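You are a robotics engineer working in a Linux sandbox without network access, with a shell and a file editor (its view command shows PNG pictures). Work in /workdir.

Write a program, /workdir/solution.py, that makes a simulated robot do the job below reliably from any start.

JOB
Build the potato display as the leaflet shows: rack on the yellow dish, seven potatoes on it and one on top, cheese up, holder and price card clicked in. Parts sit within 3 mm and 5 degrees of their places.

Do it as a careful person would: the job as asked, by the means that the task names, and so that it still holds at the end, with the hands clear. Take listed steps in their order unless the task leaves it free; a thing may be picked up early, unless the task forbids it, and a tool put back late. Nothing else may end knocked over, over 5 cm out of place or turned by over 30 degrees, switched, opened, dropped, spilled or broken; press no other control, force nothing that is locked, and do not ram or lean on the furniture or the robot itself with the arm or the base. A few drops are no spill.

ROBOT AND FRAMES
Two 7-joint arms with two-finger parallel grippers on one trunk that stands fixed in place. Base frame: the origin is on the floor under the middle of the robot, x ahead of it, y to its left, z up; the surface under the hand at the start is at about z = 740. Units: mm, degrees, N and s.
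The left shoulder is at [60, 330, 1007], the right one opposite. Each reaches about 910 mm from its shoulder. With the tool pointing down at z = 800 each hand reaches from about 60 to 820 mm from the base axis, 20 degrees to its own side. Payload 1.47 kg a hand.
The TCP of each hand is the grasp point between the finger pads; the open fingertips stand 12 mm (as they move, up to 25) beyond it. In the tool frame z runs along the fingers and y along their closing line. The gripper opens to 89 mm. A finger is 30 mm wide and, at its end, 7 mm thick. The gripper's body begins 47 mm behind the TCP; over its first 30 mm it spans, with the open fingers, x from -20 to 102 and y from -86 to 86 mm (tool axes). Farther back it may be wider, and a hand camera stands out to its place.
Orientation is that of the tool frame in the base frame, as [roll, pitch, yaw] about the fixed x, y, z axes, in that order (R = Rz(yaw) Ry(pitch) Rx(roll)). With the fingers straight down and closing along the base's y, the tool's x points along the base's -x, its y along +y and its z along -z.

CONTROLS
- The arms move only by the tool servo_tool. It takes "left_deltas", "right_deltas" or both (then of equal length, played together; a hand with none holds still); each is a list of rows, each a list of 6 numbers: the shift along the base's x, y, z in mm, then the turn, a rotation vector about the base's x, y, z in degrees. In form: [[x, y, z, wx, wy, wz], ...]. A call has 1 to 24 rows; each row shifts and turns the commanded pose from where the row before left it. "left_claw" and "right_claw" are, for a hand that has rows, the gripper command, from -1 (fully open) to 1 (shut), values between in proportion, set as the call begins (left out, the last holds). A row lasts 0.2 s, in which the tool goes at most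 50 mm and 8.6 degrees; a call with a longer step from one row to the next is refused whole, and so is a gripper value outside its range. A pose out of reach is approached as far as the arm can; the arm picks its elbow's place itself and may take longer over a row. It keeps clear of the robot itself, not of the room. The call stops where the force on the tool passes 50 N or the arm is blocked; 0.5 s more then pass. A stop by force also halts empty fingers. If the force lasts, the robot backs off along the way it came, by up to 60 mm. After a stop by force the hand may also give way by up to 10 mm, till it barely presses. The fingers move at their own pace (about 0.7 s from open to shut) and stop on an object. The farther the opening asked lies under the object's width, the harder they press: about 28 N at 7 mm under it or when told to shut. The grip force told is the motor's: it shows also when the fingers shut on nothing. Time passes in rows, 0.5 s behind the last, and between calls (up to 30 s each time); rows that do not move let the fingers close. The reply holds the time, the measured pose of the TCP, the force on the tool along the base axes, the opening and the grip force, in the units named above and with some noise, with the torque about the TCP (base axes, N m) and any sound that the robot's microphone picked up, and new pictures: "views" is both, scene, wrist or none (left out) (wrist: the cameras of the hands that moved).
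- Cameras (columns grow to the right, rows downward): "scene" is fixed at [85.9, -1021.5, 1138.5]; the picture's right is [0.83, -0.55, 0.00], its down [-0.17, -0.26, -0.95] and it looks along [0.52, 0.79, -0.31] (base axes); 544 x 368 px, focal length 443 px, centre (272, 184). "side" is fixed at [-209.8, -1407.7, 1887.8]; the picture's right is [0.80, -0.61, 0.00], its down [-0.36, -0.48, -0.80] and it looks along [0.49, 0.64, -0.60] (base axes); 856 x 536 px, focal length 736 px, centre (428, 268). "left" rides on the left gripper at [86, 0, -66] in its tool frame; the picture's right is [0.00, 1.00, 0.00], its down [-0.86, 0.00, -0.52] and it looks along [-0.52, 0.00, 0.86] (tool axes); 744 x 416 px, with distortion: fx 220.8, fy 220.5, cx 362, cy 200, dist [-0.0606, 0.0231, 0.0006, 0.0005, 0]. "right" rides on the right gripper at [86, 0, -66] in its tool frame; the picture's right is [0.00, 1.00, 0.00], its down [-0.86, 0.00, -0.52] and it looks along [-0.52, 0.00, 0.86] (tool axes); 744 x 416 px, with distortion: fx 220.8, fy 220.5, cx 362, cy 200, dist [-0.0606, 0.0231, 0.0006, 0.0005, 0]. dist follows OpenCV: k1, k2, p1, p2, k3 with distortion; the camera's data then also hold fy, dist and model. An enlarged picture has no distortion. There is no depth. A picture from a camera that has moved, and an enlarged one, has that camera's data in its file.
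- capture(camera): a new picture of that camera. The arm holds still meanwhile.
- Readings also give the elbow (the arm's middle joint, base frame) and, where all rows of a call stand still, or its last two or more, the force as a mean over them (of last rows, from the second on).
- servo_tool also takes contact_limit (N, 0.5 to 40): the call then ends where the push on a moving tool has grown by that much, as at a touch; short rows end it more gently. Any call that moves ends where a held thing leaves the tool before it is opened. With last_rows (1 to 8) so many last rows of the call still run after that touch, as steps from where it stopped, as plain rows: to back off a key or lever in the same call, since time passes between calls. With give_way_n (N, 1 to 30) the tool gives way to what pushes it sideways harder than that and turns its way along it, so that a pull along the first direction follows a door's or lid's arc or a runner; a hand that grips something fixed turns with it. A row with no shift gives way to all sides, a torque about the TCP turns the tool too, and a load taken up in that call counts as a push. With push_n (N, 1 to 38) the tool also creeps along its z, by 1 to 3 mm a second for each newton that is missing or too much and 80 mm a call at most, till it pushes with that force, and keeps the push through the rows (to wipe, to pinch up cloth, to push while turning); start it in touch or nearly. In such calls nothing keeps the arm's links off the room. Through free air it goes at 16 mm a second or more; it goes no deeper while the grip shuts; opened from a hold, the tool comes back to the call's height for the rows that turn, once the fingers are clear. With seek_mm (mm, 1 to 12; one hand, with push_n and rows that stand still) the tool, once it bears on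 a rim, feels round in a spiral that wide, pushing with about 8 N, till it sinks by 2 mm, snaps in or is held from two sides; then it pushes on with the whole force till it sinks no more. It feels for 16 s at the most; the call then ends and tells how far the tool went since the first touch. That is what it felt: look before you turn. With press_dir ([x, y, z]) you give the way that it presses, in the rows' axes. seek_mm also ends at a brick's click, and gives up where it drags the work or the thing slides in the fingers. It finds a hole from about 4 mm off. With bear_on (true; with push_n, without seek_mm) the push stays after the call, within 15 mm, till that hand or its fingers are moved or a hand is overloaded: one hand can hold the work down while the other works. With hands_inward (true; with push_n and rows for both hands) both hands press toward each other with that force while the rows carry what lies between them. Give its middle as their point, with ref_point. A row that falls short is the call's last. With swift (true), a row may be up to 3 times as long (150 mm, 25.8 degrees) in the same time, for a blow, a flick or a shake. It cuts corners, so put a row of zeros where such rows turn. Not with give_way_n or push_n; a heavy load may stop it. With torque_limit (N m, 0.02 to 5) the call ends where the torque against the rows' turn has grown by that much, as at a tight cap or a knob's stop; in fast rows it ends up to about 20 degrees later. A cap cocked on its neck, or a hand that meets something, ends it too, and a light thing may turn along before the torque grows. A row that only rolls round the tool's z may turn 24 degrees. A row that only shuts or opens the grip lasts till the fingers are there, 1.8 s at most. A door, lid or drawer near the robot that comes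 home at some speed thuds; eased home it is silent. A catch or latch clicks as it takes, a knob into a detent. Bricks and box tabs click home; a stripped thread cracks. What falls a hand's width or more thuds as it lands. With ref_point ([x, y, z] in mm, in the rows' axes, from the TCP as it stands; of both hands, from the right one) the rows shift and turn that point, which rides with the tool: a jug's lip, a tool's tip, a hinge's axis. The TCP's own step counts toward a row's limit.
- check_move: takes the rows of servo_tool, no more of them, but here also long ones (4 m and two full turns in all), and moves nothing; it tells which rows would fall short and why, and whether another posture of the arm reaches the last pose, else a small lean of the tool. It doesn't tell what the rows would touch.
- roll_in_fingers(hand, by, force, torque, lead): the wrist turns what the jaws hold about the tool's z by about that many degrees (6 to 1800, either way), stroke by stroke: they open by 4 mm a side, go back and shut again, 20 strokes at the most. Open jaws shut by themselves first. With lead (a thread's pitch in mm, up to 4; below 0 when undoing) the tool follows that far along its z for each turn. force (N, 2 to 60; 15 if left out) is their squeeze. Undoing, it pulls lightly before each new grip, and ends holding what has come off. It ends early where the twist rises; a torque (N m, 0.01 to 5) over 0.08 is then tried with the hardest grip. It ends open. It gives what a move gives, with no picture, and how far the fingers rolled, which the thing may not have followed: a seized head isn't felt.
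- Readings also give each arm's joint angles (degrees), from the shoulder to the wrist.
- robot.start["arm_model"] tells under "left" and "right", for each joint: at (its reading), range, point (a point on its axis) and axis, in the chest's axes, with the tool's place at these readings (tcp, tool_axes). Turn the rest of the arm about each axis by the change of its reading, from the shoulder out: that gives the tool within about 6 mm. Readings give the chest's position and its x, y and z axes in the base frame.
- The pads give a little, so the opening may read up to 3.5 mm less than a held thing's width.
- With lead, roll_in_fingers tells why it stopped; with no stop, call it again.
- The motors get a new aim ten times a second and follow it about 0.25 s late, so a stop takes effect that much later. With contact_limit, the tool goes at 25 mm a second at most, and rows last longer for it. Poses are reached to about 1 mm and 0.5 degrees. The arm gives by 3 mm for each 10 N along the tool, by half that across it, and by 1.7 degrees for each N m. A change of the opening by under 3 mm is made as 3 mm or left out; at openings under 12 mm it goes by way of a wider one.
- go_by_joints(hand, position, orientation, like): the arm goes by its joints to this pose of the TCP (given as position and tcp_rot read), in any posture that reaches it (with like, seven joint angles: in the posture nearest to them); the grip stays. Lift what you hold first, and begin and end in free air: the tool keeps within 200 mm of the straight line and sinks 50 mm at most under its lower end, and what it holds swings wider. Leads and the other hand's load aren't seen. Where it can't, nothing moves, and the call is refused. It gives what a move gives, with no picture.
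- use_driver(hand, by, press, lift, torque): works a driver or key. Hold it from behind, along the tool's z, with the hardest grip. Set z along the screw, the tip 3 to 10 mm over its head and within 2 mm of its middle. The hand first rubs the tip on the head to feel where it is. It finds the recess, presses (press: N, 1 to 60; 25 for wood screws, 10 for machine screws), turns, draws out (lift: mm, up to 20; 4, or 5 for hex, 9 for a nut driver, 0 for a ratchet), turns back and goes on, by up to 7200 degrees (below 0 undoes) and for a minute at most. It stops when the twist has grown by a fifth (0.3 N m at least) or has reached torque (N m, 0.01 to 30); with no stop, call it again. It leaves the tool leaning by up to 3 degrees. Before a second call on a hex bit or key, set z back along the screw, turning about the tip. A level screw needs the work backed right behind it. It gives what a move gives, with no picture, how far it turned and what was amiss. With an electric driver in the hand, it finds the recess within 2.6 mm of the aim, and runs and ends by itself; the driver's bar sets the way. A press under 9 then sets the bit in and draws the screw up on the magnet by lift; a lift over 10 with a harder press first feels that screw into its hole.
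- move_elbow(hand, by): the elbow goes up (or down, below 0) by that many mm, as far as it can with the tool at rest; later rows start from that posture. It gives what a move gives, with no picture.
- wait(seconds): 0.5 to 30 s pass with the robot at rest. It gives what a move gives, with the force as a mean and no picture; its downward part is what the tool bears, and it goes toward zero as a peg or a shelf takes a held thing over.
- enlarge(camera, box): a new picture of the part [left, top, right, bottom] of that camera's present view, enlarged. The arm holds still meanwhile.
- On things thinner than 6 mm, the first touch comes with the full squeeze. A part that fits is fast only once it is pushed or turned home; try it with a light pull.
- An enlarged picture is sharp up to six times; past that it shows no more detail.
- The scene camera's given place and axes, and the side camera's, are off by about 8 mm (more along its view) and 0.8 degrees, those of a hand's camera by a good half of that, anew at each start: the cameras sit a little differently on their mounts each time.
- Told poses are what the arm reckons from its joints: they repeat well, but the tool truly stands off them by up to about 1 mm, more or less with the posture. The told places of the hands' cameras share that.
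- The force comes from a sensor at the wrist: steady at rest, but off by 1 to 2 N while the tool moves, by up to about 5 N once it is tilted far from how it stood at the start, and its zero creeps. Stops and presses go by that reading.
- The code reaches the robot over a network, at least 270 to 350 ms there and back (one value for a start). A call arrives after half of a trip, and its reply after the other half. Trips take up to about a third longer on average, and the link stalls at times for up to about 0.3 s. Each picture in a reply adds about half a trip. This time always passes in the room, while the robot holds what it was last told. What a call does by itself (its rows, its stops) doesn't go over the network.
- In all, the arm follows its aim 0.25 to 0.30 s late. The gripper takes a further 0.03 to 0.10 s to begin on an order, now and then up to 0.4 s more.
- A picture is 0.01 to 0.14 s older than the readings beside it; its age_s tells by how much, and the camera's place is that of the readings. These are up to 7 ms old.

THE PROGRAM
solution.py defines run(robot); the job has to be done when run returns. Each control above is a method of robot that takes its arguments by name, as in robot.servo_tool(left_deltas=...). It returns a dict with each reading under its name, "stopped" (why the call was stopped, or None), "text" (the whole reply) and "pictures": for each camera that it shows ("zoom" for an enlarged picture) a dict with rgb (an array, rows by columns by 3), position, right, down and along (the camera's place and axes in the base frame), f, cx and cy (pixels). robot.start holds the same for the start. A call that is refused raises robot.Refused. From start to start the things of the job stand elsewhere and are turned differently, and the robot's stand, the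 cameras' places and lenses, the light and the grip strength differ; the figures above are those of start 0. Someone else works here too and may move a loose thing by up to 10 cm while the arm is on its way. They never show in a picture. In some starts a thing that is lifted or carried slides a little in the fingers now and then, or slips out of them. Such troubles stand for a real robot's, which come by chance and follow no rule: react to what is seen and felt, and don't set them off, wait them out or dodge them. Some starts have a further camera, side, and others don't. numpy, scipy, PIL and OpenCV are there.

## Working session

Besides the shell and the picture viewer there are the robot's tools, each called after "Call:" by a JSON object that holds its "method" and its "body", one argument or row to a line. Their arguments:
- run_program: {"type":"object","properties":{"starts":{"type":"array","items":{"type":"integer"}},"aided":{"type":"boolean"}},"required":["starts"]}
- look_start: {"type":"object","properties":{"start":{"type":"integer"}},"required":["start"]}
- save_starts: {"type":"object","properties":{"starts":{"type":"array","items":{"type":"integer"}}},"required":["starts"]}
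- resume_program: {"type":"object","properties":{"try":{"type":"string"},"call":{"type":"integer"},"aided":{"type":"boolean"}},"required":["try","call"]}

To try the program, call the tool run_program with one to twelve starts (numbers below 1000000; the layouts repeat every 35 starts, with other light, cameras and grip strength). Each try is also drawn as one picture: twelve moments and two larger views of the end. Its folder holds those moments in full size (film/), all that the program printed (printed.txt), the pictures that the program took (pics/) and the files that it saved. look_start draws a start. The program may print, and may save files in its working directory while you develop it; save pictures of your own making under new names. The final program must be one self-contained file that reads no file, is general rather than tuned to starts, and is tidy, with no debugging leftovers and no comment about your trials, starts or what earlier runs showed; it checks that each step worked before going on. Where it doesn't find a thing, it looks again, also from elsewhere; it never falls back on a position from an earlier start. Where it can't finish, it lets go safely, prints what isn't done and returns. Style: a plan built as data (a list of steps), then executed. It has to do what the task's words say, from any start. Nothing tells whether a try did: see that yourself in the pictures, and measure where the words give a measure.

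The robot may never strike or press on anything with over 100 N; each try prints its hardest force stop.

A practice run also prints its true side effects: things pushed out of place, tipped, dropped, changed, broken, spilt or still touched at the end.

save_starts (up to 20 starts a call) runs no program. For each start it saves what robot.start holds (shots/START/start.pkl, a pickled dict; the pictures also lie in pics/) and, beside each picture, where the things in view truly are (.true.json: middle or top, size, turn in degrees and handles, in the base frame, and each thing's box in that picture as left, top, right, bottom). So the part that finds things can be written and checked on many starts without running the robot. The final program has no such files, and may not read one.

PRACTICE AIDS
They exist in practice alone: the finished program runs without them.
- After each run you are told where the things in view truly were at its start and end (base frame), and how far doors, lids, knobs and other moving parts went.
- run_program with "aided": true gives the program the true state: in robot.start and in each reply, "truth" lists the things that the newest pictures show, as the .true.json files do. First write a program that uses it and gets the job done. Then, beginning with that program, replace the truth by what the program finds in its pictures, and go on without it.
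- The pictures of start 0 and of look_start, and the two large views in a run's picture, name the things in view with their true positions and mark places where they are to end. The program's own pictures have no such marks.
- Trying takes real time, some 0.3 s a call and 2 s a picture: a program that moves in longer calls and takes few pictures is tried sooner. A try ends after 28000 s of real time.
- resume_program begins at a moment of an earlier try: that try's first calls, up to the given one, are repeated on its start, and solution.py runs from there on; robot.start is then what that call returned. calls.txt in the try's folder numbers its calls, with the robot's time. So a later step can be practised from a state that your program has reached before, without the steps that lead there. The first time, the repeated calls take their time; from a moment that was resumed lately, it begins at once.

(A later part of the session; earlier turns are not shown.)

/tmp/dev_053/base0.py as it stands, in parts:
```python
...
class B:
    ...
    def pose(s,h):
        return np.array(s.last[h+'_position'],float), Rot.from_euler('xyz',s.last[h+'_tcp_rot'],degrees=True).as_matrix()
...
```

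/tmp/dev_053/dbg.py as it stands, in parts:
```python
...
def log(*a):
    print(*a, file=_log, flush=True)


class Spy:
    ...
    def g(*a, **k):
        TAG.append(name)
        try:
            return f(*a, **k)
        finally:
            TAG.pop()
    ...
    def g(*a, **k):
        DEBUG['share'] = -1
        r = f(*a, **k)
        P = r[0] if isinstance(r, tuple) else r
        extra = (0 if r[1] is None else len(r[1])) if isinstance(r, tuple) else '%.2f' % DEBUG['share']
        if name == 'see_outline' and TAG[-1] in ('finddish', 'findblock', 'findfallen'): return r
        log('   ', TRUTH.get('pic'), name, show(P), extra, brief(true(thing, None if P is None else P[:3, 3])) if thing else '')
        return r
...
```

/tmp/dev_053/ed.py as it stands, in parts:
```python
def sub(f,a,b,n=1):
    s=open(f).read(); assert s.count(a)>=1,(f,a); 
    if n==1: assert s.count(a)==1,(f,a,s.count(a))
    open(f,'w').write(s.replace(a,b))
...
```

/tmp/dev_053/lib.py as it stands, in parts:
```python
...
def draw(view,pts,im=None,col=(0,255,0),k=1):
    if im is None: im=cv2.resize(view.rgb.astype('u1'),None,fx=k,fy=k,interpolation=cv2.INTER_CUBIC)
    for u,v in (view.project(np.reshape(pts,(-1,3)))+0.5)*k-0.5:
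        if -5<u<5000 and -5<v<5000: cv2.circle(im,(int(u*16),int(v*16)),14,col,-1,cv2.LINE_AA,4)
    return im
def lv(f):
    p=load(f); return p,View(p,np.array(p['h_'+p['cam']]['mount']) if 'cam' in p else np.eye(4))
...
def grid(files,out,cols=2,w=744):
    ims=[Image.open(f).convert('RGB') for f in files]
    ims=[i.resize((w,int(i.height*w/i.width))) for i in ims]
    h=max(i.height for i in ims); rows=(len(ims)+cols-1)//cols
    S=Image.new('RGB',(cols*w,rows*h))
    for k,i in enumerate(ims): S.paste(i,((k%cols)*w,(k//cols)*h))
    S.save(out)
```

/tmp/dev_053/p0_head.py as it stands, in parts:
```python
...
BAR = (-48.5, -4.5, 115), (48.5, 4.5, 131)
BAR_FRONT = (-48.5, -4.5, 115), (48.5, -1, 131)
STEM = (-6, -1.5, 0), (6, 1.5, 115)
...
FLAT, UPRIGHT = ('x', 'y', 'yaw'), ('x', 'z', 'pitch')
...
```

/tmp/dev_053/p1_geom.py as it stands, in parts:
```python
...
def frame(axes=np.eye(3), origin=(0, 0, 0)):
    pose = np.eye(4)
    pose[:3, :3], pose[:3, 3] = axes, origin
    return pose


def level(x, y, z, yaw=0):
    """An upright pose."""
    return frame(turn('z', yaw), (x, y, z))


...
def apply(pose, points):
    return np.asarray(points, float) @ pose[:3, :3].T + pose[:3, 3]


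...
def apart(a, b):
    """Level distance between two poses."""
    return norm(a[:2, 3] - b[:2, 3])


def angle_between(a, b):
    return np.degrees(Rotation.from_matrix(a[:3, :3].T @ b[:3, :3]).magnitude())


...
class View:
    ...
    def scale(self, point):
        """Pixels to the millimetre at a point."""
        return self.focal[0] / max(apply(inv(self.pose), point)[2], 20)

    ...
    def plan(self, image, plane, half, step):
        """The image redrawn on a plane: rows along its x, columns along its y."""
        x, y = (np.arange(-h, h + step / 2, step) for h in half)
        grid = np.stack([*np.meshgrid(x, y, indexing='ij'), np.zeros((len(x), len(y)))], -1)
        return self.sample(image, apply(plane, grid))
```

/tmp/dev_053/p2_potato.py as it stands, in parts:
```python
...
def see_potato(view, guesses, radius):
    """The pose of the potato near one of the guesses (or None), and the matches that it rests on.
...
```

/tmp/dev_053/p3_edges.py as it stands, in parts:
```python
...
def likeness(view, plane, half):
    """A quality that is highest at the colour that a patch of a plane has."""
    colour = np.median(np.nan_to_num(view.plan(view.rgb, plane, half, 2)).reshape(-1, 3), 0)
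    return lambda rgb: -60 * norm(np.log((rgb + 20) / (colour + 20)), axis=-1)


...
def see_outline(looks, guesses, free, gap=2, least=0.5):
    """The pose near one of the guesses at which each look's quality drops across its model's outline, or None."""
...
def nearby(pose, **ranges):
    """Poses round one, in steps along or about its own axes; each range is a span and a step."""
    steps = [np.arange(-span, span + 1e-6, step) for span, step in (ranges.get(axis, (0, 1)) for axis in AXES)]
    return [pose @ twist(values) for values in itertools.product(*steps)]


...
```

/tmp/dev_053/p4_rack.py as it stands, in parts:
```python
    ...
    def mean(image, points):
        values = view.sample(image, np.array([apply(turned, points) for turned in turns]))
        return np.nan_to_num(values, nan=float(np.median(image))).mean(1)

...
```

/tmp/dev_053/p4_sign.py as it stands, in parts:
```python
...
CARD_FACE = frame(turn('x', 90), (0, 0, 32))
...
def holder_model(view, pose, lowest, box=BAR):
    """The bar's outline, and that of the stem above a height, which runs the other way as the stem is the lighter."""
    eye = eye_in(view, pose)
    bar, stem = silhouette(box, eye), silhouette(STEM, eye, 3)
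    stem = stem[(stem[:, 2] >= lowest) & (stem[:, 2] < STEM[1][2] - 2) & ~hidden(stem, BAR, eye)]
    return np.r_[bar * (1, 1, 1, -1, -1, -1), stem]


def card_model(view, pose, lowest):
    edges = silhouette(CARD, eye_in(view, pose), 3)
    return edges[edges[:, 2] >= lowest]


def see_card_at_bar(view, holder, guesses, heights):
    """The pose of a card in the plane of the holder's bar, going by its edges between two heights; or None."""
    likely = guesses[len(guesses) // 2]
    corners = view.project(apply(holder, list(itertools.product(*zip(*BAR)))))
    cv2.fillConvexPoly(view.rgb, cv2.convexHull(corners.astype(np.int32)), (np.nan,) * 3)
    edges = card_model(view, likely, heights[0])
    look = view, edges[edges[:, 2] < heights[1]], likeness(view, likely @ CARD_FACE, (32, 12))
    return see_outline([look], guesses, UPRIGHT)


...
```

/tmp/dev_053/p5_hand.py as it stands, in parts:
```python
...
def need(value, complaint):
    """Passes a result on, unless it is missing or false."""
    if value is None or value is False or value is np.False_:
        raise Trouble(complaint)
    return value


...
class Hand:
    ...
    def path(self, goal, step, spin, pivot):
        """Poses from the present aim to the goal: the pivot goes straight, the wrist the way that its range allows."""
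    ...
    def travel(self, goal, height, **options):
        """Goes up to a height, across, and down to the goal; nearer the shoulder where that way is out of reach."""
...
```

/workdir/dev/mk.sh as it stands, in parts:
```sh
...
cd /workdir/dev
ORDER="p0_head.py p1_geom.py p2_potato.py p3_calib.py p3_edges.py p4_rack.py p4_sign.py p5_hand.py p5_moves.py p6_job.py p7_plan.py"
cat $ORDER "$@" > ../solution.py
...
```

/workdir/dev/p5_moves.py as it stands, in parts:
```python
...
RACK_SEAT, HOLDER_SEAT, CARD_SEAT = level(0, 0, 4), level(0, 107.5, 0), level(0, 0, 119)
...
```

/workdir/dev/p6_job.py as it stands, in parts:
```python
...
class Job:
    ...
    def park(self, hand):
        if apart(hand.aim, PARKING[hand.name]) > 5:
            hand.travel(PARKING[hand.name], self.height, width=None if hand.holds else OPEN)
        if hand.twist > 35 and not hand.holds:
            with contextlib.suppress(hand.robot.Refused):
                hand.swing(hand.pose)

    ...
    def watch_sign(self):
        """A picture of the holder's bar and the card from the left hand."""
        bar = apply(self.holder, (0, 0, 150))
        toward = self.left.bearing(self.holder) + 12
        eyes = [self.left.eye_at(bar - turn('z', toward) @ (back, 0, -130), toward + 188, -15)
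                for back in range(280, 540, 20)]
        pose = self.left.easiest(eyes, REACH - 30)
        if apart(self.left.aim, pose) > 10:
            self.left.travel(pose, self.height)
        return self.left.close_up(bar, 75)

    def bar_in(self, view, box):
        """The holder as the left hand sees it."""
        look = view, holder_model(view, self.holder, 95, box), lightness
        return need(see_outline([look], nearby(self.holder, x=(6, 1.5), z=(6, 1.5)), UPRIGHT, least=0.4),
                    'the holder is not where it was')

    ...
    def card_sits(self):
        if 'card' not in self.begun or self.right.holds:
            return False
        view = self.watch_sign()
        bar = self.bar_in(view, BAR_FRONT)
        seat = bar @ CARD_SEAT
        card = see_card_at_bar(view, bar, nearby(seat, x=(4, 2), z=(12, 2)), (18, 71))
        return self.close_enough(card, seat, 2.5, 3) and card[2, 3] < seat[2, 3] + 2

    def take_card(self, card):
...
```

View /tmp/g.png

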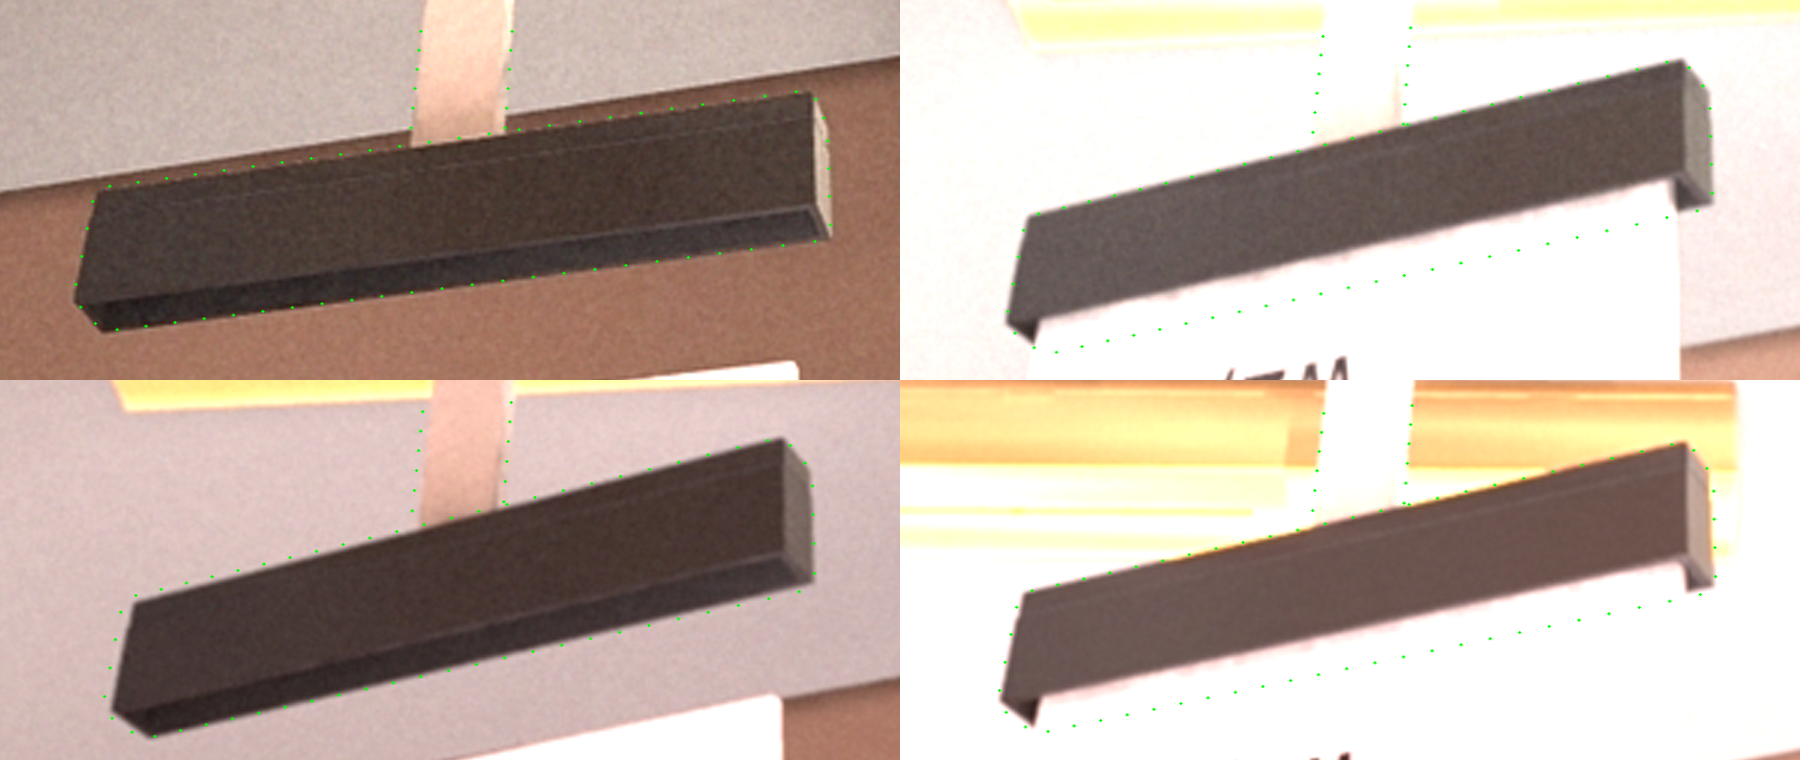

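```bash
cd /workdir/dev; for r in 053_start59 055_start128; do echo == $r; grep -A22 'ACT price card' ../runs/$r/log.txt | cut -c1-230; done; grep -n clickin ../runs/055_start128/trace.txt | tail -14 | cut -c1-200
```

```text
== 053_start59
ACT price card clicked in #815 1173s R [18, 5, 0, 104, -3, 62, 20] [132, -306, 1295]
    148_findblock_rz see_block (807.7 -235.8 768.0 yaw -107.1 tilt 0.0) 0.84 T(806 -236 754 yaw -107 tilt 0)
    148_findblock_rz see_outline (790.8 -290.9 746.0 yaw -107.2 tilt 0.0) 1.00 
    149_takecard_rw see_outline (808.3 -233.1 768.0 yaw -106.7 tilt 0.0) 0.47 
    150_lineupcard_lz see_outline (630.3 -173.3 814.5 yaw -87.2 tilt 0.4) 0.92 
    150_lineupcard_lz see_outline (631.4 -172.5 961.5 yaw -87.2 tilt 2.1) 0.75 
    in hand card [-2.0, 0.0, -1.6, 0.0, 1.9, -0.0]
    151_lineupcard_lz see_outline (630.3 -173.3 814.4 yaw -87.2 tilt 0.4) 0.92 
    151_lineupcard_lz see_outline (630.3 -171.5 976.9 yaw -87.2 tilt 3.4) 0.68 
    in hand card [-2.7, 0.0, 16.3, 0.0, 2.8, -0.0]
    152_lineupcard_lz see_outline (630.4 -173.9 814.5 yaw -87.2 tilt 0.5) 0.61 
    152_lineupcard_lz see_outline (630.2 -175.0 970.2 yaw -87.2 tilt 0.2) 0.75 
    in hand card [-0.8, 0.0, 10.5, 0.0, -0.1, 0.0]
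    ! #856 lineupcard 1229s r [630.6, -172.6, 1012.6] [-0.9, 0.5, 3.8] 2.0 [-22, 25, 25, 91, 43, 74, -107] heard: snap
    ! #862 clickin 1236s r [630.8, -172.0, 1012.2] [-0.9, 1.6, 0.9] 2.0 [-21, 25, 25, 91, 43, 74, -107] stopped in row 6 (right hand): the force on the tool changed by as much as was asked; the commanded pose now lies on the row's
    153_cardsits_lz see_outline (630.4 -174.0 814.4 yaw -87.2 tilt 0.6) 0.51 
    153_cardsits_lz see_outline (630.4 -175.0 934.2 yaw -87.2 tilt 0.6) 1.00 
    OFF cardsits [-0.2, -0.0, 0.8, -0.0, -0.0, 0.0] True
DONE price card clicked in #867 1242s
    154_findblock_rz see_block (807.9 -237.4 768.0 yaw -107.0 tilt 0.0) 0.89 T(807 -236 754 yaw -107 tilt 0)
ACT block back in its place #872 1256s R [-8, 5, 23, 110, -15, 38, 24] [135, -320, 1295]
    155_findblock_rz see_block (894.4 -284.2 768.0 yaw -92.3 tilt 0.0) 0.78 T(894 -285 754 yaw -92 tilt 0)
ACT block back in its place #884 1282s R [0, 22, 9, 87, -11, 42, 14] [217, -321, 1260]
== 055_start128
ACT price card clicked in #736 1136s R [0, 8, 19, 96, -2, 77, 19] [149, -313, 1290]
    138_findblock_rz see_block (812.6 -331.5 768.0 yaw -114.5 tilt 0.0) 0.92 T(812 -332 754 yaw -114 tilt 0)
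    138_findblock_rz see_outline (788.6 -383.7 746.0 yaw -114.6 tilt 0.0) 1.00 
    139_takecard_rw see_outline (812.9 -330.4 768.0 yaw -114.6 tilt 0.0) 0.67 
    140_lineupcard_lz see_outline (590.1 -174.0 815.3 yaw -91.1 tilt 0.2) 0.94 
    140_lineupcard_lz see_outline (589.8 -173.6 963.8 yaw -91.1 tilt 0.4) 1.00 
    in hand card [-0.3, 0.0, -1.1, 0.0, -0.0, -0.0]
    141_lineupcard_lz see_outline (590.1 -174.1 815.3 yaw -91.1 tilt 0.2) 0.96 
    141_lineupcard_lz see_outline (591.0 -175.6 967.9 yaw -90.7 tilt 0.3) 0.55 
    in hand card [0.1, 0.1, 7.3, 0.0, -0.2, -0.0]
    142_lineupcard_lz see_outline (590.1 -174.0 815.3 yaw -91.1 tilt 0.2) 0.94 
    142_lineupcard_lz see_outline (590.8 -174.7 972.6 yaw -90.7 tilt 0.4) 0.68 
    in hand card [0.2, 0.0, 11.2, 0.0, -0.1, -0.0]
    143_lineupcard_lz see_outline (590.1 -174.8 815.3 yaw -91.1 tilt 0.1) 0.64 
    143_lineupcard_lz see_outline (590.2 -174.1 972.5 yaw -91.3 tilt 0.8) 0.85 
    in hand card [-0.6, 0.1, 10.6, 0.0, 0.6, -0.0]
    ! #788 lineupcard 1208s r [591.0, -174.6, 1007.9] [-0.9, 1.8, 4.7] 2.0 [-43, 20, 46, 106, 46, 67, -109] heard: snap
    ! #794 clickin 1219s r [591.8, -174.5, 983.9] [-1.2, 0.2, 1.0] 2.0 [-42, 22, 45, 108, 46, 64, -112] stopped in row 21 (right hand): the force on the tool changed by as much as was asked; the commanded pose now lies on the row'
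    144_cardsits_lz see_outline (590.1 -174.7 815.9 yaw -91.1 tilt 1.2) 0.54 
    144_cardsits_lz see_outline (590.2 -172.0 934.9 yaw -91.1 tilt 1.3) 1.00 
    OFF cardsits [-0.2, 0.0, 0.1, -0.0, -0.1, -0.0] True
DONE price card clicked in #799 1225s
    145_findblock_rz see_block (812.4 -332.3 768.0 yaw -114.5 tilt 0.0) 0.90 T(812 -332 754 yaw -115 tilt 0)
589:726 1123 clickin r 24 [581.8, -174.6, 901.3] [179.8, -29.4, -0.4] F [-2.5, 0.4, 9.3] w 12.1 [-6, 6, 22, 132, -37, 17, 50] None
649:794 1219 clickin r 23 [591.8, -174.5, 983.9] [-179.0, -55.4, 88.1] F [-1.2, 0.2, 1.0] w 2.0 [-42, 22, 45, 108, 46, 64, -112] stopped in row 21 (right hand): the force on the tool change
```

```bash
cd /workdir/dev; cat > /tmp/b6.py <<'EOF'
from lib import *
import re
ims=[]
for r,ns in (('055_start128',(140,141,142,143,144)),('053_start59',(150,151,152,153))):
    for n in ns:
        f=glob.glob(f'../runs/{r}/{n}_*lz.png')[0]
        im=np.array(Image.open(f).convert('RGB'))
        ims.append(cv2.resize(im,(380,int(380*im.shape[0]/im.shape[1])),interpolation=cv2.INTER_AREA))
h=max(i.shape[0] for i in ims)
S=np.zeros((2*h,5*380,3),'u1')
for k,i in enumerate(ims): S[(k//5)*h:(k//5)*h+i.shape[0],(k%5)*380:(k%5+1)*380]=i
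Image.fromarray(S).save('/tmp/g.png')
EOF
./py /tmp/b6.py; grep -n 'lineupcard\|clickin' ../runs/055_start128/trace.txt | tail -32 | cut -c1-130
```

```text
618:759 1177 lineupcard l 1 [442.8, -67.4, 1050.0] [180.0, 14.6, 156.4] F [-0.2, 0.5, 0.7] w 88.7 [1, 6, 49, 103, -12, 61, -149] N
619:761 1179 lineupcard r 1 [590.8, -174.5, 1035.4] [-178.9, -55.3, 87.7] F [-1.1, 1.1, 0.2] w 2.0 [-42, 17, 44, 104, 47, 70, -107
620:762 1180 lineupcard r 1 [590.9, -174.5, 1035.4] [-179.0, -55.3, 87.7] F [-1.1, 1.2, 0.3] w 2.0 [-42, 17, 44, 104, 47, 70, -107
621:763 1181 lineupcard r 1 [590.3, -175.2, 1035.4] [-178.9, -55.3, 87.7] F [-1.1, 1.1, 0.1] w 2.0 [-42, 17, 44, 104, 47, 70, -108
622:764 1182 lineupcard r 1 [590.3, -175.1, 1035.4] [-179.0, -55.3, 87.7] F [-1.1, 1.1, 0.0] w 2.0 [-42, 17, 44, 104, 47, 70, -108
623:765 1184 lineupcard r 1 [591.1, -175.8, 1034.3] [-179.7, -55.0, 88.9] F [-1.0, 1.1, 0.2] w 2.0 [-42, 17, 44, 104, 47, 70, -108
624:766 1185 lineupcard r 1 [591.1, -175.8, 1034.4] [-179.7, -55.0, 88.9] F [-1.0, 1.1, 0.2] w 2.0 [-42, 17, 44, 104, 47, 70, -108
625:767 1186 lineupcard r 1 [591.1, -175.8, 1034.4] [-179.7, -55.0, 88.9] F [-0.9, 0.8, 0.2] w 2.0 [-42, 17, 44, 104, 47, 70, -108
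626:768 1187 lineupcard l 1 [442.8, -67.4, 1050.0] [180.0, 14.6, 156.4] F [-0.1, 0.5, 0.7] w 88.7 [1, 6, 49, 103, -12, 61, -149] N
627:770 1189 lineupcard r 1 [590.1, -175.3, 1027.8] [-179.4, -55.8, 88.1] F [-0.9, 0.8, 0.1] w 2.0 [-42, 17, 44, 105, 48, 69, -109
628:771 1190 lineupcard r 1 [590.1, -175.2, 1028.0] [-179.4, -55.7, 88.1] F [-1.0, 0.8, 0.1] w 2.0 [-42, 17, 44, 105, 48, 69, -109
629:772 1191 lineupcard r 1 [590.2, -175.2, 1028.0] [-179.0, -55.3, 87.7] F [-0.8, 0.8, 0.0] w 2.0 [-42, 17, 44, 105, 47, 69, -108
630:773 1192 lineupcard r 1 [590.2, -175.2, 1028.0] [-179.0, -55.3, 87.7] F [-0.9, 0.9, 0.1] w 2.0 [-42, 17, 44, 105, 47, 69, -108
631:774 1193 lineupcard r 1 [591.2, -175.6, 1027.8] [-179.4, -55.7, 88.6] F [-1.0, 1.0, 0.0] w 2.0 [-42, 18, 44, 104, 47, 70, -109
632:775 1194 lineupcard r 1 [591.1, -175.5, 1027.9] [-179.4, -55.7, 88.6] F [-0.9, 0.9, 0.0] w 2.0 [-42, 18, 44, 104, 47, 70, -109
633:776 1195 lineupcard r 1 [591.1, -175.5, 1027.9] [-179.4, -55.7, 88.6] F [-1.0, 1.0, 0.0] w 2.0 [-42, 18, 44, 104, 47, 70, -109
634:777 1196 lineupcard l 1 [442.8, -67.4, 1050.0] [180.0, 14.6, 156.4] F [-0.2, 0.5, 0.8] w 88.7 [1, 6, 49, 103, -12, 61, -149] N
635:779 1198 lineupcard r 2 [590.5, -174.8, 1016.4] [-179.0, -55.3, 87.8] F [-0.5, 1.3, 0.1] w 2.0 [-41, 18, 44, 106, 48, 68, -109
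636:780 1200 lineupcard r 1 [590.7, -175.2, 1016.5] [-179.0, -55.3, 87.8] F [-0.8, 1.1, 0.1] w 2.0 [-41, 18, 44, 106, 47, 68, -109
637:781 1201 lineupcard r 1 [590.1, -176.2, 1016.3] [-179.5, -55.8, 88.2] F [-0.7, 1.1, 0.3] w 2.0 [-42, 18, 44, 106, 48, 68, -110
638:782 1202 lineupcard r 1 [590.1, -176.1, 1016.3] [-179.5, -55.7, 88.1] F [-0.8, 1.0, 0.3] w 2.0 [-42, 18, 44, 106, 48, 68, -110
639:783 1203 lineupcard r 1 [590.4, -175.0, 1017.2] [-179.5, -55.7, 88.2] F [-0.7, 1.0, 0.1] w 2.0 [-42, 18, 44, 106, 48, 68, -110
640:784 1204 lineupcard r 1 [590.4, -175.2, 1017.2] [-179.5, -55.7, 88.1] F [-0.9, 1.0, 0.1] w 2.0 [-42, 18, 44, 106, 48, 68, -110
641:785 1205 lineupcard r 1 [590.4, -175.1, 1017.2] [-179.5, -55.7, 88.1] F [-0.9, 1.1, 0.3] w 2.0 [-42, 18, 44, 106, 48, 68, -110
642:786 1206 lineupcard l 1 [442.8, -67.4, 1050.0] [180.0, 14.6, 156.4] F [-0.4, 0.5, 0.7] w 88.7 [1, 6, 49, 103, -12, 61, -149] N
643:788 1208 lineupcard r 2 [591.0, -174.6, 1007.9] [-179.0, -54.9, 88.3] F [-0.9, 1.8, 4.7] w 2.0 [-43, 20, 46, 106, 46, 67, -109
644:789 1209 lineupcard r 1 [590.8, -174.7, 1007.9] [-179.1, -55.0, 88.4] F [-1.0, 1.7, 4.5] w 2.0 [-43, 20, 46, 106, 46, 67, -109
645:790 1210 lineupcard r 1 [590.9, -174.8, 1007.8] [-179.5, -55.0, 88.4] F [-1.2, 1.6, 7.8] w 2.0 [-43, 19, 46, 106, 46, 66, -110
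646:791 1212 lineupcard r 1 [590.9, -174.8, 1007.8] [-179.5, -55.0, 88.4] F [-1.1, 1.6, 7.8] w 2.0 [-43, 19, 46, 106, 46, 66, -110
647:792 1213 lineupcard r 1 [590.7, -175.4, 1008.0] [-179.7, -55.1, 88.5] F [-1.3, 2.1, 11.2] w 2.0 [-43, 19, 46, 106, 46, 66, -11
648:793 1214 lineupcard r 1 [590.8, -175.5, 1008.0] [-179.7, -55.2, 88.5] F [-1.4, 2.2, 11.2] w 2.0 [-43, 19, 46, 106, 46, 66, -11
649:794 1219 clickin r 23 [591.8, -174.5, 983.9] [-179.0, -55.4, 88.1] F [-1.2, 0.2, 1.0] w 2.0 [-42, 22, 45, 108, 46, 64, -112] s
```

View /tmp/g.png

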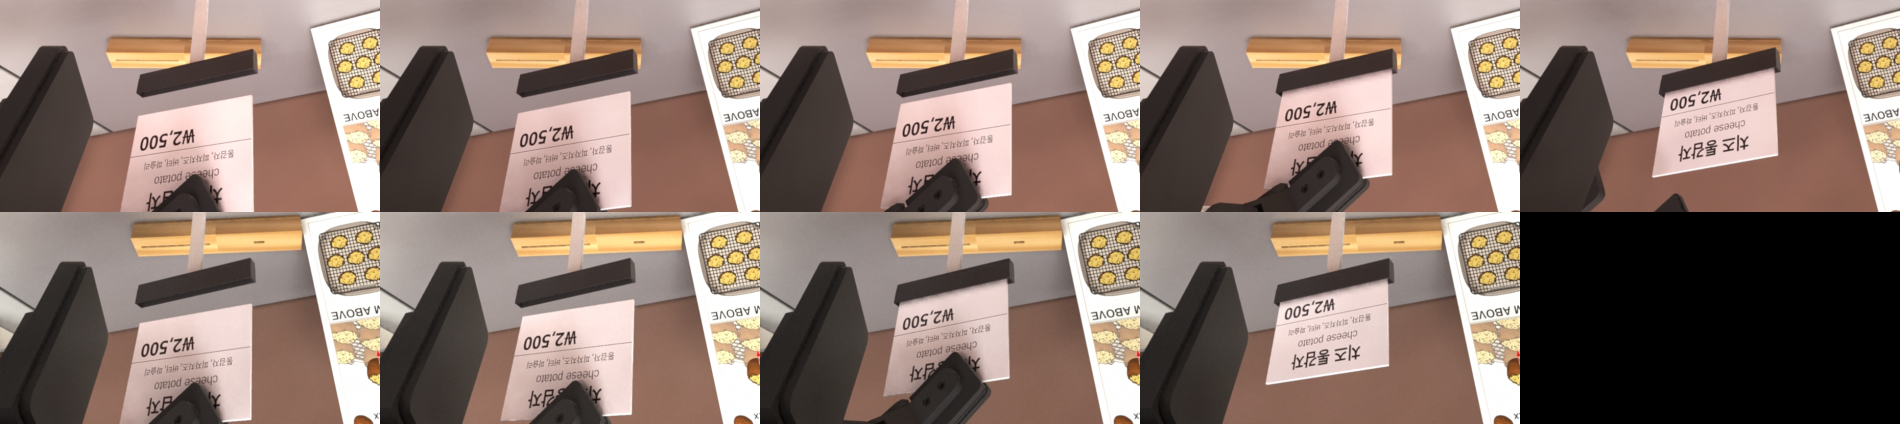

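```bash
cd /workdir/dev; cat > /tmp/b7.py <<'EOF'
from lib import *
ims=[]
def slid(p,shift,pitch):
    h=p['h_right']; P=frame(Rotation.from_euler('xyz',h['rot'],degrees=True).as_matrix(),h['tcp'])
    return [pose@np.array(h['load']) for pose in nearby(P,x=shift,z=shift,pitch=pitch)]
for f in ('../runs/055_start128/141_lineupcard_lz.json','../runs/053_start59/151_lineupcard_lz.json'):
    p,v=lv(f); H=np.array(p['job']['holder'])
    bar=see_outline([(v,holder_model(v,H,95,BAR),lightness)],nearby(H,x=(6,1.5),z=(6,1.5)),UPRIGHT,least=0.0)
    G=slid(p,(10,2),(12,1.5)); likely=G[len(G)//2]
    card=see_card_at_bar(v,bar,G,(0,55))
    q=likeness(v,likely@CARD_FACE,(32,12))(v.rgb)
    p,v2=lv(f)
    e=card_model(v,likely,0); e=e[e[:,2]<55]
    im=draw(v2,apply(likely,e[:,:3]),col=(0,0,255)); im=draw(v2,apply(card,e[:,:3]),im=im)
    ims.append(np.hstack([im,np.repeat(np.clip(255+np.nan_to_num(q,nan=-200)*3,0,255).astype('u1')[...,None],3,2)]))
Image.fromarray(np.vstack(ims)).save('/tmp/g.png'); print(ims[0].shape)
EOF
./py /tmp/b7.py
```

```text
(417, 1488, 3)
```

View /tmp/g.png

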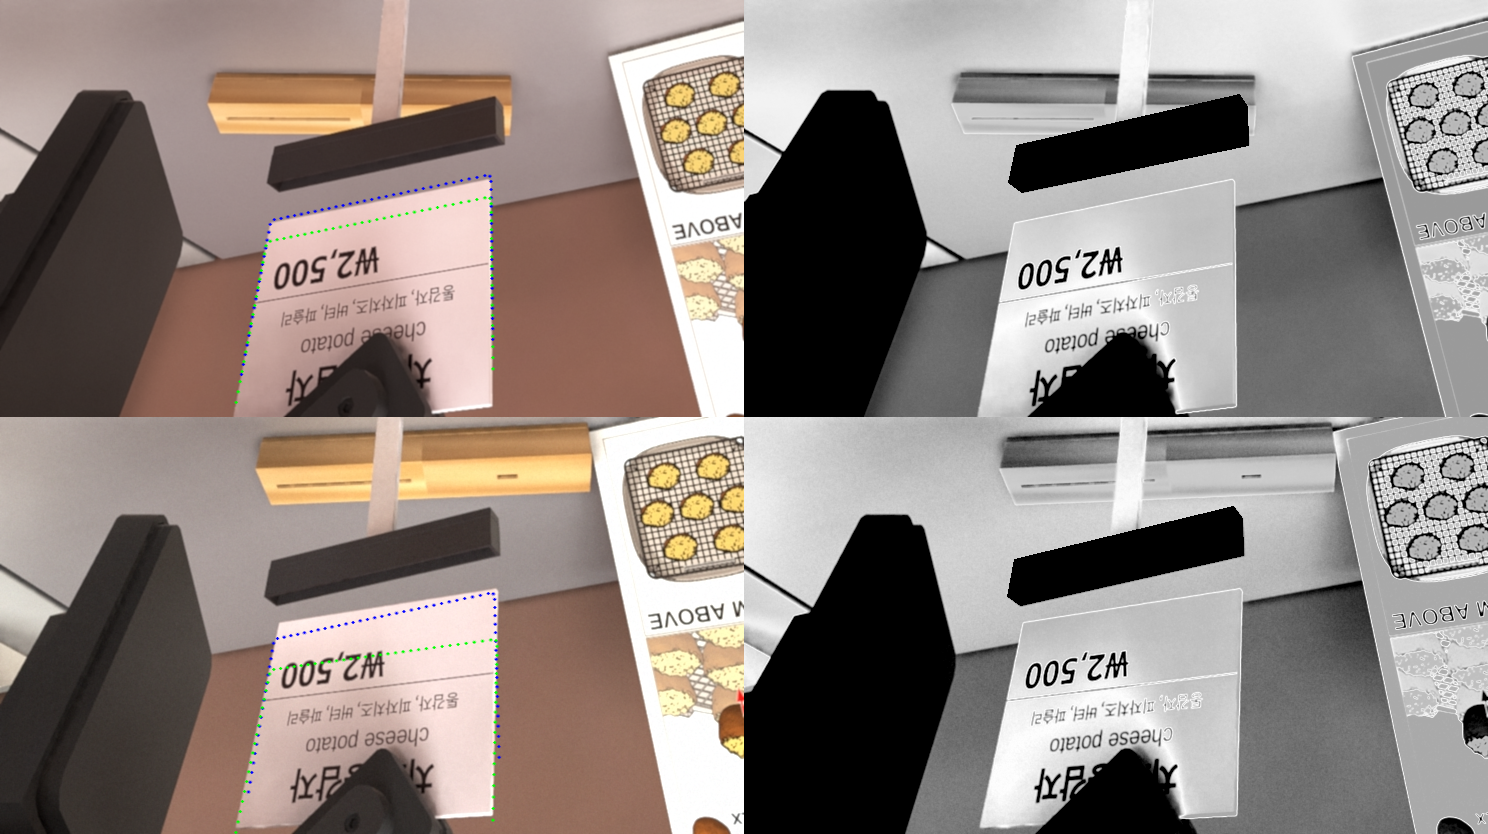

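```bash
cd /workdir/dev; cat > /tmp/b8.py <<'EOF'
from lib import *
import lib
_fo=fit_outline; D={}
def fit_outline(*a):
    r=_fo(*a); D['s']=r[1]; return r
lib.fit_outline=fit_outline
def slid(p,shift,pitch):
    h=p['h_right']; P=frame(Rotation.from_euler('xyz',h['rot'],degrees=True).as_matrix(),h['tcp'])
    return [pose@np.array(h['load']) for pose in nearby(P,x=shift,z=shift,pitch=pitch)]
def mk(pc,zc,half):
    def like(view,plane,_):
        colour=np.percentile(np.nan_to_num(view.plan(view.rgb,plane@level(0,zc-32,0),half,2)).reshape(-1,3),pc,0)
        return lambda rgb:-60*norm(np.log((rgb+20)/(colour+20)),axis=-1)
    return like
V={'old':likeness,'p80':mk(80,32,(32,12)),'low50':mk(50,20,(40,10)),'low70':mk(70,20,(40,10)),'light':lambda *a:lightness}
F=sorted(glob.glob('../runs/0[1-5]*/*lineupcard_lz.json'))
bad=('start217','055_start128/143','053_start59/152')
F=[f for f in F if os.path.exists(f[:-5]+'.png') and not any(b in f for b in bad)]
R={k:[] for k in V};GF=[]
for f in F:
    p,v=lv(f)
    if 'job' not in p or 'holder' not in p['job'] or p['h_right']['load'] is None: continue
    H=np.array(p['job']['holder'])
    bar=see_outline([(v,holder_model(v,H,95,BAR),lightness)],nearby(H,x=(6,1.5),z=(6,1.5)),UPRIGHT,least=0.0)
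    G=slid(p,(10,2),(12,1.5)); likely=G[len(G)//2]; GF.append(f)
    for k,q in V.items():
        lib.likeness=q
        card=see_card_at_bar(v,bar,G,(0,55))
        if card is None: R[k].append([D['s'],np.nan,np.nan,np.nan]); continue
        M=inv(likely)@H@inv(bar)@card
        R[k].append([D['s'],M[0,3],M[2,3],angle_between(M,np.eye(4))])
import pickle; pickle.dump((GF,R),open('/tmp/b8.pkl','wb'))
for k in V:
    A=np.array(R[k]); print(k,'share',np.percentile(A[:,0],[0,2,5,10,25,50]),'nan',np.isnan(A[:,1]).sum(),'|z|>4',(np.abs(A[:,2])>4).sum())
for i,f in enumerate(GF):
    if min(R[k][i][0] for k in V if k!='light')<0.8 or np.ptp([R[k][i][2] for k in V if k!='light'])>1: print(f[8:-19],' | '.join('%.2f %.1f %.1f'%tuple(R[k][i][:3]) for k in V))
EOF
timeout 570 ./py /tmp/b8.py
```

```text
old share [0.   0.32 0.4  0.71 0.97 1.  ] nan 16 |z|>4 7
p80 share [0.   0.33 0.39 0.87 1.   1.  ] nan 16 |z|>4 5
low50 share [0.   0.28 0.38 0.84 0.99 1.  ] nan 16 |z|>4 4
low70 share [0.   0.31 0.41 0.87 0.99 1.  ] nan 16 |z|>4 5
light share [0.   0.25 0.31 0.71 0.9  1.  ] nan 16 |z|>4 5
014_start0/004 1.00 -0.0 -2.5 | 1.00 0.1 -2.0 | 0.70 0.1 -0.1 | 1.00 0.0 -2.1 | 1.00 0.0 -1.9
044_start186/148 0.43 nan nan | 0.46 nan nan | 0.42 nan nan | 0.46 nan nan | 0.37 nan nan
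044_start186/149 0.39 nan nan | 0.40 nan nan | 0.38 nan nan | 0.39 nan nan | 0.34 nan nan
044_start186/152 0.78 0.7 -1.5 | 0.90 0.5 -1.3 | 0.90 0.5 -1.3 | 0.90 0.5 -1.3 | 0.78 0.5 -1.3
044_start186/154 0.46 nan nan | 0.48 nan nan | 0.48 nan nan | 0.48 nan nan | 0.42 nan nan
044_start186/155 0.42 nan nan | 0.37 nan nan | 0.20 nan nan | 0.43 nan nan | 0.30 nan nan
044_start186/156 0.40 nan nan | 0.39 nan nan | 0.41 nan nan | 0.41 nan nan | 0.37 nan nan
044_start186/157 0.31 nan nan | 0.28 nan nan | 0.28 nan nan | 0.31 nan nan | 0.26 nan nan
044_start186/162 0.40 nan nan | 0.39 nan nan | 0.27 nan nan | 0.41 nan nan | 0.31 nan nan
044_start186/163 0.26 nan nan | 0.33 nan nan | 0.26 nan nan | 0.26 nan nan | 0.25 nan nan
044_start186/164 0.00 nan nan | 0.33 nan nan | 0.39 nan nan | 0.31 nan nan | 0.30 nan nan
044_start186/165 0.33 nan nan | 0.34 nan nan | 0.33 nan nan | 0.33 nan nan | 0.22 nan nan
044_start186/166 0.34 nan nan | 0.34 nan nan | 0.34 nan nan | 0.34 nan nan | 0.24 nan nan
044_start186/176 0.75 -2.8 -3.4 | 0.91 -2.8 -3.2 | 0.88 -2.8 -3.3 | 0.93 -2.8 -3.2 | 0.81 -2.9 -3.2
044_start186/180 0.49 nan nan | 0.48 nan nan | 0.48 nan nan | 0.46 nan nan | 0.17 nan nan
044_start186/181 0.32 nan nan | 0.00 nan nan | 0.28 nan nan | 0.28 nan nan | 0.00 nan nan
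044_start186/182 0.44 nan nan | 0.44 nan nan | 0.44 nan nan | 0.44 nan nan | 0.38 nan nan
044_start186/183 0.00 nan nan | 0.00 nan nan | 0.00 nan nan | 0.00 nan nan | 0.28 nan nan
044_start186/184 0.34 nan nan | 0.34 nan nan | 0.34 nan nan | 0.34 nan nan | 0.27 nan nan
053_start59/150 0.75 -2.0 -1.6 | 1.00 -1.8 -1.2 | 1.00 -1.8 -1.3 | 1.00 -1.7 -1.1 | 1.00 -1.7 -1.1
053_start59/151 0.68 -2.7 16.3 | 1.00 -3.5 -2.1 | 1.00 -3.5 -2.2 | 1.00 -3.4 -2.1 | 1.00 -3.4 -2.0
053_start61/132 0.70 0.3 -1.1 | 0.87 -0.1 -0.7 | 0.81 0.1 -0.8 | 0.88 -0.2 -0.6 | 0.81 -0.3 -0.7
055_start128/141 0.55 0.1 7.3 | 1.00 0.0 0.3 | 1.00 -0.0 0.2 | 1.00 0.0 0.3 | 1.00 0.0 0.4
055_start128/142 0.68 0.2 11.2 | 1.00 0.1 -7.0 | 0.55 0.2 -0.7 | 1.00 0.1 -7.0 | 1.00 0.1 -6.9
```

```bash
cd /workdir/dev; cat ed.py; python3 - <<'EOF'
from ed import sub
sub('p3_edges.py','''    """A quality that is highest at the colour that a patch of a plane has."""
    colour = np.median(np.nan_to_num(view.plan(view.rgb, plane, half, 2)).reshape(-1, 3), 0)''','''    """A quality that is highest at the colour that a patch of a plane has between its print and shadows."""
    colour = np.percentile(np.nan_to_num(view.plan(view.rgb, plane, half, 2)).reshape(-1, 3), 80, 0)''')
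sub('p4_sign.py','return see_outline([look], guesses, UPRIGHT)','return see_outline([look], guesses, UPRIGHT, least=0.6)')
sub('p0_head.py','BAR_FRONT = (-48.5, -4.5, 115), (48.5, -1, 131)','BAR_FRONT = (-48.5, -4.5, 115), (48.5, -4.2, 131)')
sub('p6_job.py','''        return need(see_outline([look], nearby(self.holder, x=(6, 1.5), z=(6, 1.5)), UPRIGHT, least=0.4),
                    'the holder is not where it was')''','''        guesses = nearby(self.holder, x=(9, 1.5), z=(9, 1.5))
        return need(see_outline([look], guesses, UPRIGHT), 'the holder is not where it was')''')
sub('p6_job.py','card[2, 3] < seat[2, 3] + 2\n','card[2, 3] < seat[2, 3] + 3\n')
sub('p6_job.py','''        if apart(self.left.aim, pose) > 10:
            self.left.travel(pose, self.height)''','''        if apart(self.left.aim, pose) > 10:
            if not self.right.holds:
                self.park(self.right)
            self.left.travel(pose, self.height)''')
EOF
cat > /tmp/b9.py <<'EOF'
from lib import *
import lib
_fo=fit_outline; D={}
def fit_outline(*a):
    r=_fo(*a); D['s']=r[1]; return r
lib.fit_outline=fit_outline
F=sorted(glob.glob('../runs/0[1-5]*/*cardsits_lz.json'))
O=[];G=[]
for f in F:
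    if not os.path.exists(f[:-5]+'.png'): continue
    p,v=lv(f)
    if 'job' not in p or 'holder' not in p['job']: continue
    H=np.array(p['job']['holder'])
    bar=see_outline([(v,holder_model(v,H,95,BAR_FRONT),lightness)],nearby(H,x=(9,1.5),z=(9,1.5)),UPRIGHT); s=D['s']
    G.append(f)
    if bar is None: O.append([s,0,9,9,9]); continue
    seat=bar@CARD_SEAT
    card=see_card_at_bar(v,bar,nearby(seat,x=(4,2),z=(12,2)),(18,71))
    if card is None: O.append([s,D['s'],9,9,9]); continue
    M=inv(seat)@card; O.append([s,D['s'],M[0,3],M[2,3],angle_between(seat,card)])
O=np.array(O); print(len(O))
for q in (0,5,50,95,100): print(q,np.percentile(O,q,0))
for f,o in zip(G,O):
    if o[0]<0.75 or o[1]<0.85 or abs(o[2])>1 or abs(o[3])>1: print(f,o)
EOF
./py /tmp/b9.py
```

```text
def sub(f,a,b,n=1):
    s=open(f).read(); assert s.count(a)>=1,(f,a); 
    if n==1: assert s.count(a)==1,(f,a,s.count(a))
    open(f,'w').write(s.replace(a,b))
def between(f,a,b,new):
    s=open(f).read(); i=s.index(a); j=s.index(b,i+1) if b else len(s); open(f,'w').write(s[:i]+new+s[j:])
99
0 [ 0.53  0.   -0.6  -0.94  0.  ]
5 [ 0.6   0.18 -0.3  -0.52  0.01]
50 [ 0.94  1.   -0.02  0.2   0.12]
95 [0.99 1.   9.   9.   9.  ]
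100 [1. 1. 9. 9. 9.]
../runs/017_start5/121_cardsits_lz.json [0.94 0.11 9.   9.   9.  ]
../runs/017_start7/148_cardsits_lz.json [0.96 0.08 9.   9.   9.  ]
../runs/017_start7/151_cardsits_lz.json [0.53 0.09 9.   9.   9.  ]
../runs/017_start7/154_cardsits_lz.json [0.97 0.08 9.   9.   9.  ]
../runs/023_start73/138_cardsits_lz.json [0.99 0.24 9.   9.   9.  ]
../runs/023_start73/140_cardsits_lz.json [0.93 0.24 9.   9.   9.  ]
../runs/023_start73/143_cardsits_lz.json [0.94 0.24 9.   9.   9.  ]
../runs/023_start73/145_cardsits_lz.json [0.96 0.24 9.   9.   9.  ]
../runs/023_start73/148_cardsits_lz.json [0.96 0.24 9.   9.   9.  ]
../runs/023_start73/151_cardsits_lz.json [0.94 0.24 9.   9.   9.  ]
../runs/023_start89/125_cardsits_lz.json [ 0.7   0.97  0.02 -0.43  0.25]
../runs/031_start53/003_cardsits_lz.json [0.97 0.2  9.   9.   9.  ]
../runs/031_start53/008_cardsits_lz.json [0.6  0.19 9.   9.   9.  ]
../runs/031_start53/012_cardsits_lz.json [0.97 0.2  9.   9.   9.  ]
../runs/031_start53/016_cardsits_lz.json [0.97 0.2  9.   9.   9.  ]
../runs/031_start53/020_cardsits_lz.json [0.6  0.19 9.   9.   9.  ]
../runs/031_start53/024_cardsits_lz.json [0.6  0.19 9.   9.   9.  ]
../runs/032_start53/003_cardsits_lz.json [0.97 0.2  9.   9.   9.  ]
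../runs/032_start53/018_cardsits_lz.json [0.59 0.21 9.   9.   9.  ]
../runs/032_start53/027_cardsits_lz.json [0.97 0.26 9.   9.   9.  ]
../runs/032_start53/031_cardsits_lz.json [0.97 0.29 9.   9.   9.  ]
../runs/032_start53/035_cardsits_lz.json [0.97 0.28 9.   9.   9.  ]
../runs/032_start53/039_cardsits_lz.json [0.6  0.24 9.   9.   9.  ]
../runs/033_start70/003_cardsits_lz.json [0.56 0.   9.   9.   9.  ]
../runs/044_start187/148_cardsits_lz.json [ 0.8   0.74 -0.09 -0.63  0.07]
../runs/044_start194/127_cardsits_lz.json [ 0.99  0.78 -0.22  0.02  0.14]
../runs/053_start64/144_cardsits_lz.json [ 0.9   0.78 -0.45 -0.06  0.19]
../runs/053_start94/132_cardsits_lz.json [ 0.74  1.    1.53 -0.94  0.36]
../runs/055_start55/132_cardsits_lz.json [ 0.74  1.   -0.11  0.1   0.15]
```

```bash
cd /workdir/dev; grep -n 'calibrate' ../runs/055_start128/log.txt | cut -c1-200; cat > /tmp/s1.py <<'EOF'
from lib import *
import lib
def mkfs(mode):
    def find_specks(view, scale):
        image = cv2.GaussianBlur(view.rgb, (0, 0), max(0.6, 0.16 * scale)) + 4
        size = max(int(4.5 * scale) | 1, 5)
        disc = cv2.getStructuringElement(cv2.MORPH_ELLIPSE, (size, size))
        red, green = (cv2.morphologyEx(image[..., k], cv2.MORPH_CLOSE, disc) for k in (0, 1))
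        blue = cv2.blur(image[..., 2], (size, size))
        dark = 1 - image[..., 0] / red
        lim=np.interp(red,(225,250),(0.72,mode))
        mask = (dark > 0.24) & (image[..., 1] / image[..., 0] > 0.9 * green / red) & (blue < lim * red) & (red > 45)
        count, labels, stats, _ = cv2.connectedComponentsWithStats(mask.astype(np.uint8))
        rows, columns = np.nonzero(mask)
        label, weight = labels[mask], dark[mask] - 0.15
        total = np.bincount(label, weight, count) + 1e-9
        centres = np.c_[np.bincount(label, weight * columns, count), np.bincount(label, weight * rows, count)]
        area = stats[:, cv2.CC_STAT_AREA] / scale ** 2
        return (centres / total[:, None])[(area > 0.25) & (area < 20) & (total > 1e-6)]
    return find_specks
R=[];G=[]
for log in sorted(glob.glob('../runs/05[35]*/log.txt')):
    import re
    last=None
    for l in open(log):
        m=re.match(r'\s+(\d+_\w+) see_potato (None|\(([-\d.]+) ([-\d.]+) ([-\d.]+) yaw ([-\d.]+) tilt ([-\d.]+)\)) (\d+)',l)
        if not m: continue
        if m[2]!='None': last=level(*map(float,m.group(3,4,5,6))); tilt=float(m[7])
        if last is None or tilt>8 or ('calibrate' not in m[1] and int(m[8])>30): continue
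        f=os.path.dirname(log)+'/'+m[1]+'.json'
        if not os.path.exists(f[:-5]+'.png'): continue
        if m[2]=='None' and 'calibrate' not in m[1]: continue
        p,v=lv(f); row=[]
        for mode in (0.72,0.85,0.92):
            lib.find_specks=mkfs(mode)
            P,pts,_=see_potato(v,[nearby(last,yaw=(8,4))],20)
            row.append(0 if P is None else len(pts))
        R.append(row);G.append(f)
R=np.array(R); print(len(R),R.mean(0),(R<17).sum(0),(R<26).sum(0))
for f,r in zip(G,R):
    if np.ptp(r)>3 or r.max()<20: print(f,r)
EOF
timeout 570 ./py /tmp/s1.py
```

```text
3:ACT left camera calibrated #5 14s R [26, -30, -32, 125, -16, 72, 0] [-27, -403, 1282]
4:    003_calibrate_lz see_potato None 0 T(488 118 764 yaw 177 tilt 0)
5:    004_calibrate_lz see_potato (490.0 118.2 783.7 yaw 177.2 tilt 0.4) 38 T(488 118 764 yaw 177 tilt 0)
6:    005_calibrate_lz see_potato (487.4 113.5 784.6 yaw 177.1 tilt 0.2) 39 T(488 118 764 yaw 177 tilt 0)
7:    006_calibrate_lz see_potato (490.0 116.7 785.7 yaw 177.4 tilt 0.6) 21 T(488 118 764 yaw 177 tilt 0)
8:    007_calibrate_lz see_potato (490.0 116.8 785.1 yaw 177.3 tilt 0.6) 39 T(488 118 764 yaw 177 tilt 0)
9:    008_calibrate_lz see_potato (489.3 116.1 784.3 yaw 177.3 tilt 0.5) 37 T(488 118 764 yaw 177 tilt 0)
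10:    009_calibrate_lz see_potato (488.0 118.6 784.5 yaw 177.1 tilt 0.5) 36 T(488 118 764 yaw 177 tilt 0)
12:DONE left camera calibrated #34 53s
13:ACT right camera calibrated #34 53s R [26, -30, -32, 125, -16, 72, 0] [-27, -403, 1282]
14:    011_calibrate_lz see_potato (487.0 115.5 783.2 yaw 177.4 tilt 0.5) 38 T(488 118 764 yaw 177 tilt 0)
15:    012_calibrate_rz see_potato (488.3 113.1 787.8 yaw 177.6 tilt 0.4) 39 T(488 118 764 yaw 177 tilt 0)
16:    013_calibrate_rz see_potato None 0 T(488 118 764 yaw 177 tilt 0)
17:    014_calibrate_rz see_potato (489.3 116.0 788.8 yaw 177.5 tilt 0.7) 32 T(488 118 764 yaw 177 tilt 0)
18:    015_calibrate_rz see_potato None 0 T(488 118 764 yaw 177 tilt 0)
19:    016_calibrate_rz see_potato (486.0 120.2 787.5 yaw 177.6 tilt 0.3) 37 T(488 118 764 yaw 177 tilt 0)
20:  TROUBLE #63 ['x', 'calibrate'] the potato was not seen from enough sides
21:ACT right camera calibrated #71 111s R [24, 32, 29, 82, -16, 70, -48] [229, -227, 1230]
22:    018_calibrate_lz see_potato (487.2 115.8 783.0 yaw 177.4 tilt 0.4) 21 T(488 118 764 yaw 177 tilt 0)
23:    019_calibrate_rz see_potato (488.4 112.8 787.9 yaw 177.6 tilt 0.5) 39 T(488 118 764 yaw 177 tilt 0)
24:    020_calibrate_rz see_potato (488.9 117.0 787.8 yaw 177.4 tilt 0.5) 38 T(488 118 764 yaw 177 tilt 0)
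25:    021_calibrate_rz see_potato (489.2 116.0 788.7 yaw 177.5 tilt 0.6) 39 T(488 118 764 yaw 177 tilt 0)
26:    022_calibrate_rz see_potato (488.9 116.4 789.4 yaw 177.4 tilt 0.1) 31 T(488 118 764 yaw 177 tilt 0)
27:    023_calibrate_rz see_potato (485.9 120.0 787.8 yaw 177.7 tilt 0.5) 37 T(488 118 764 yaw 177 tilt 0)
29:DONE right camera calibrated #100 157s
292 [36.98 36.99 36.99] [2 2 2] [9 9 9]
../runs/055_start128/013_calibrate_rz.json [0 0 0]
../runs/055_start128/015_calibrate_rz.json [0 0 0]
../runs/055_start128/059_fetchpotato_lz.json [17 17 17]
../runs/055_start153/044_fetchpotato_lz.json [18 18 18]
```

```bash
cd /workdir/dev; ./py -c "
from lib import *
r='../runs/055_start128/'
grid([r+n+'.png' for n in ('003_calibrate_lz','013_calibrate_rz','015_calibrate_rz','018_calibrate_lz','059_fetchpotato_lz','020_calibrate_rz')],'/tmp/g.png',3,600)
for n in ('013_calibrate_rz','015_calibrate_rz','018_calibrate_lz'):
    p,v=lv(r+n+'.json'); s=v.scale(np.array([488,118,785.])); print(n,s,len(find_specks(v,s)), v.rgb.shape)
"
```

```text
013_calibrate_rz 3.7265884359883676 30 (417, 744, 3)
015_calibrate_rz 3.742484850707077 57 (417, 744, 3)
018_calibrate_lz 3.529870274634527 63 (417, 744, 3)
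```

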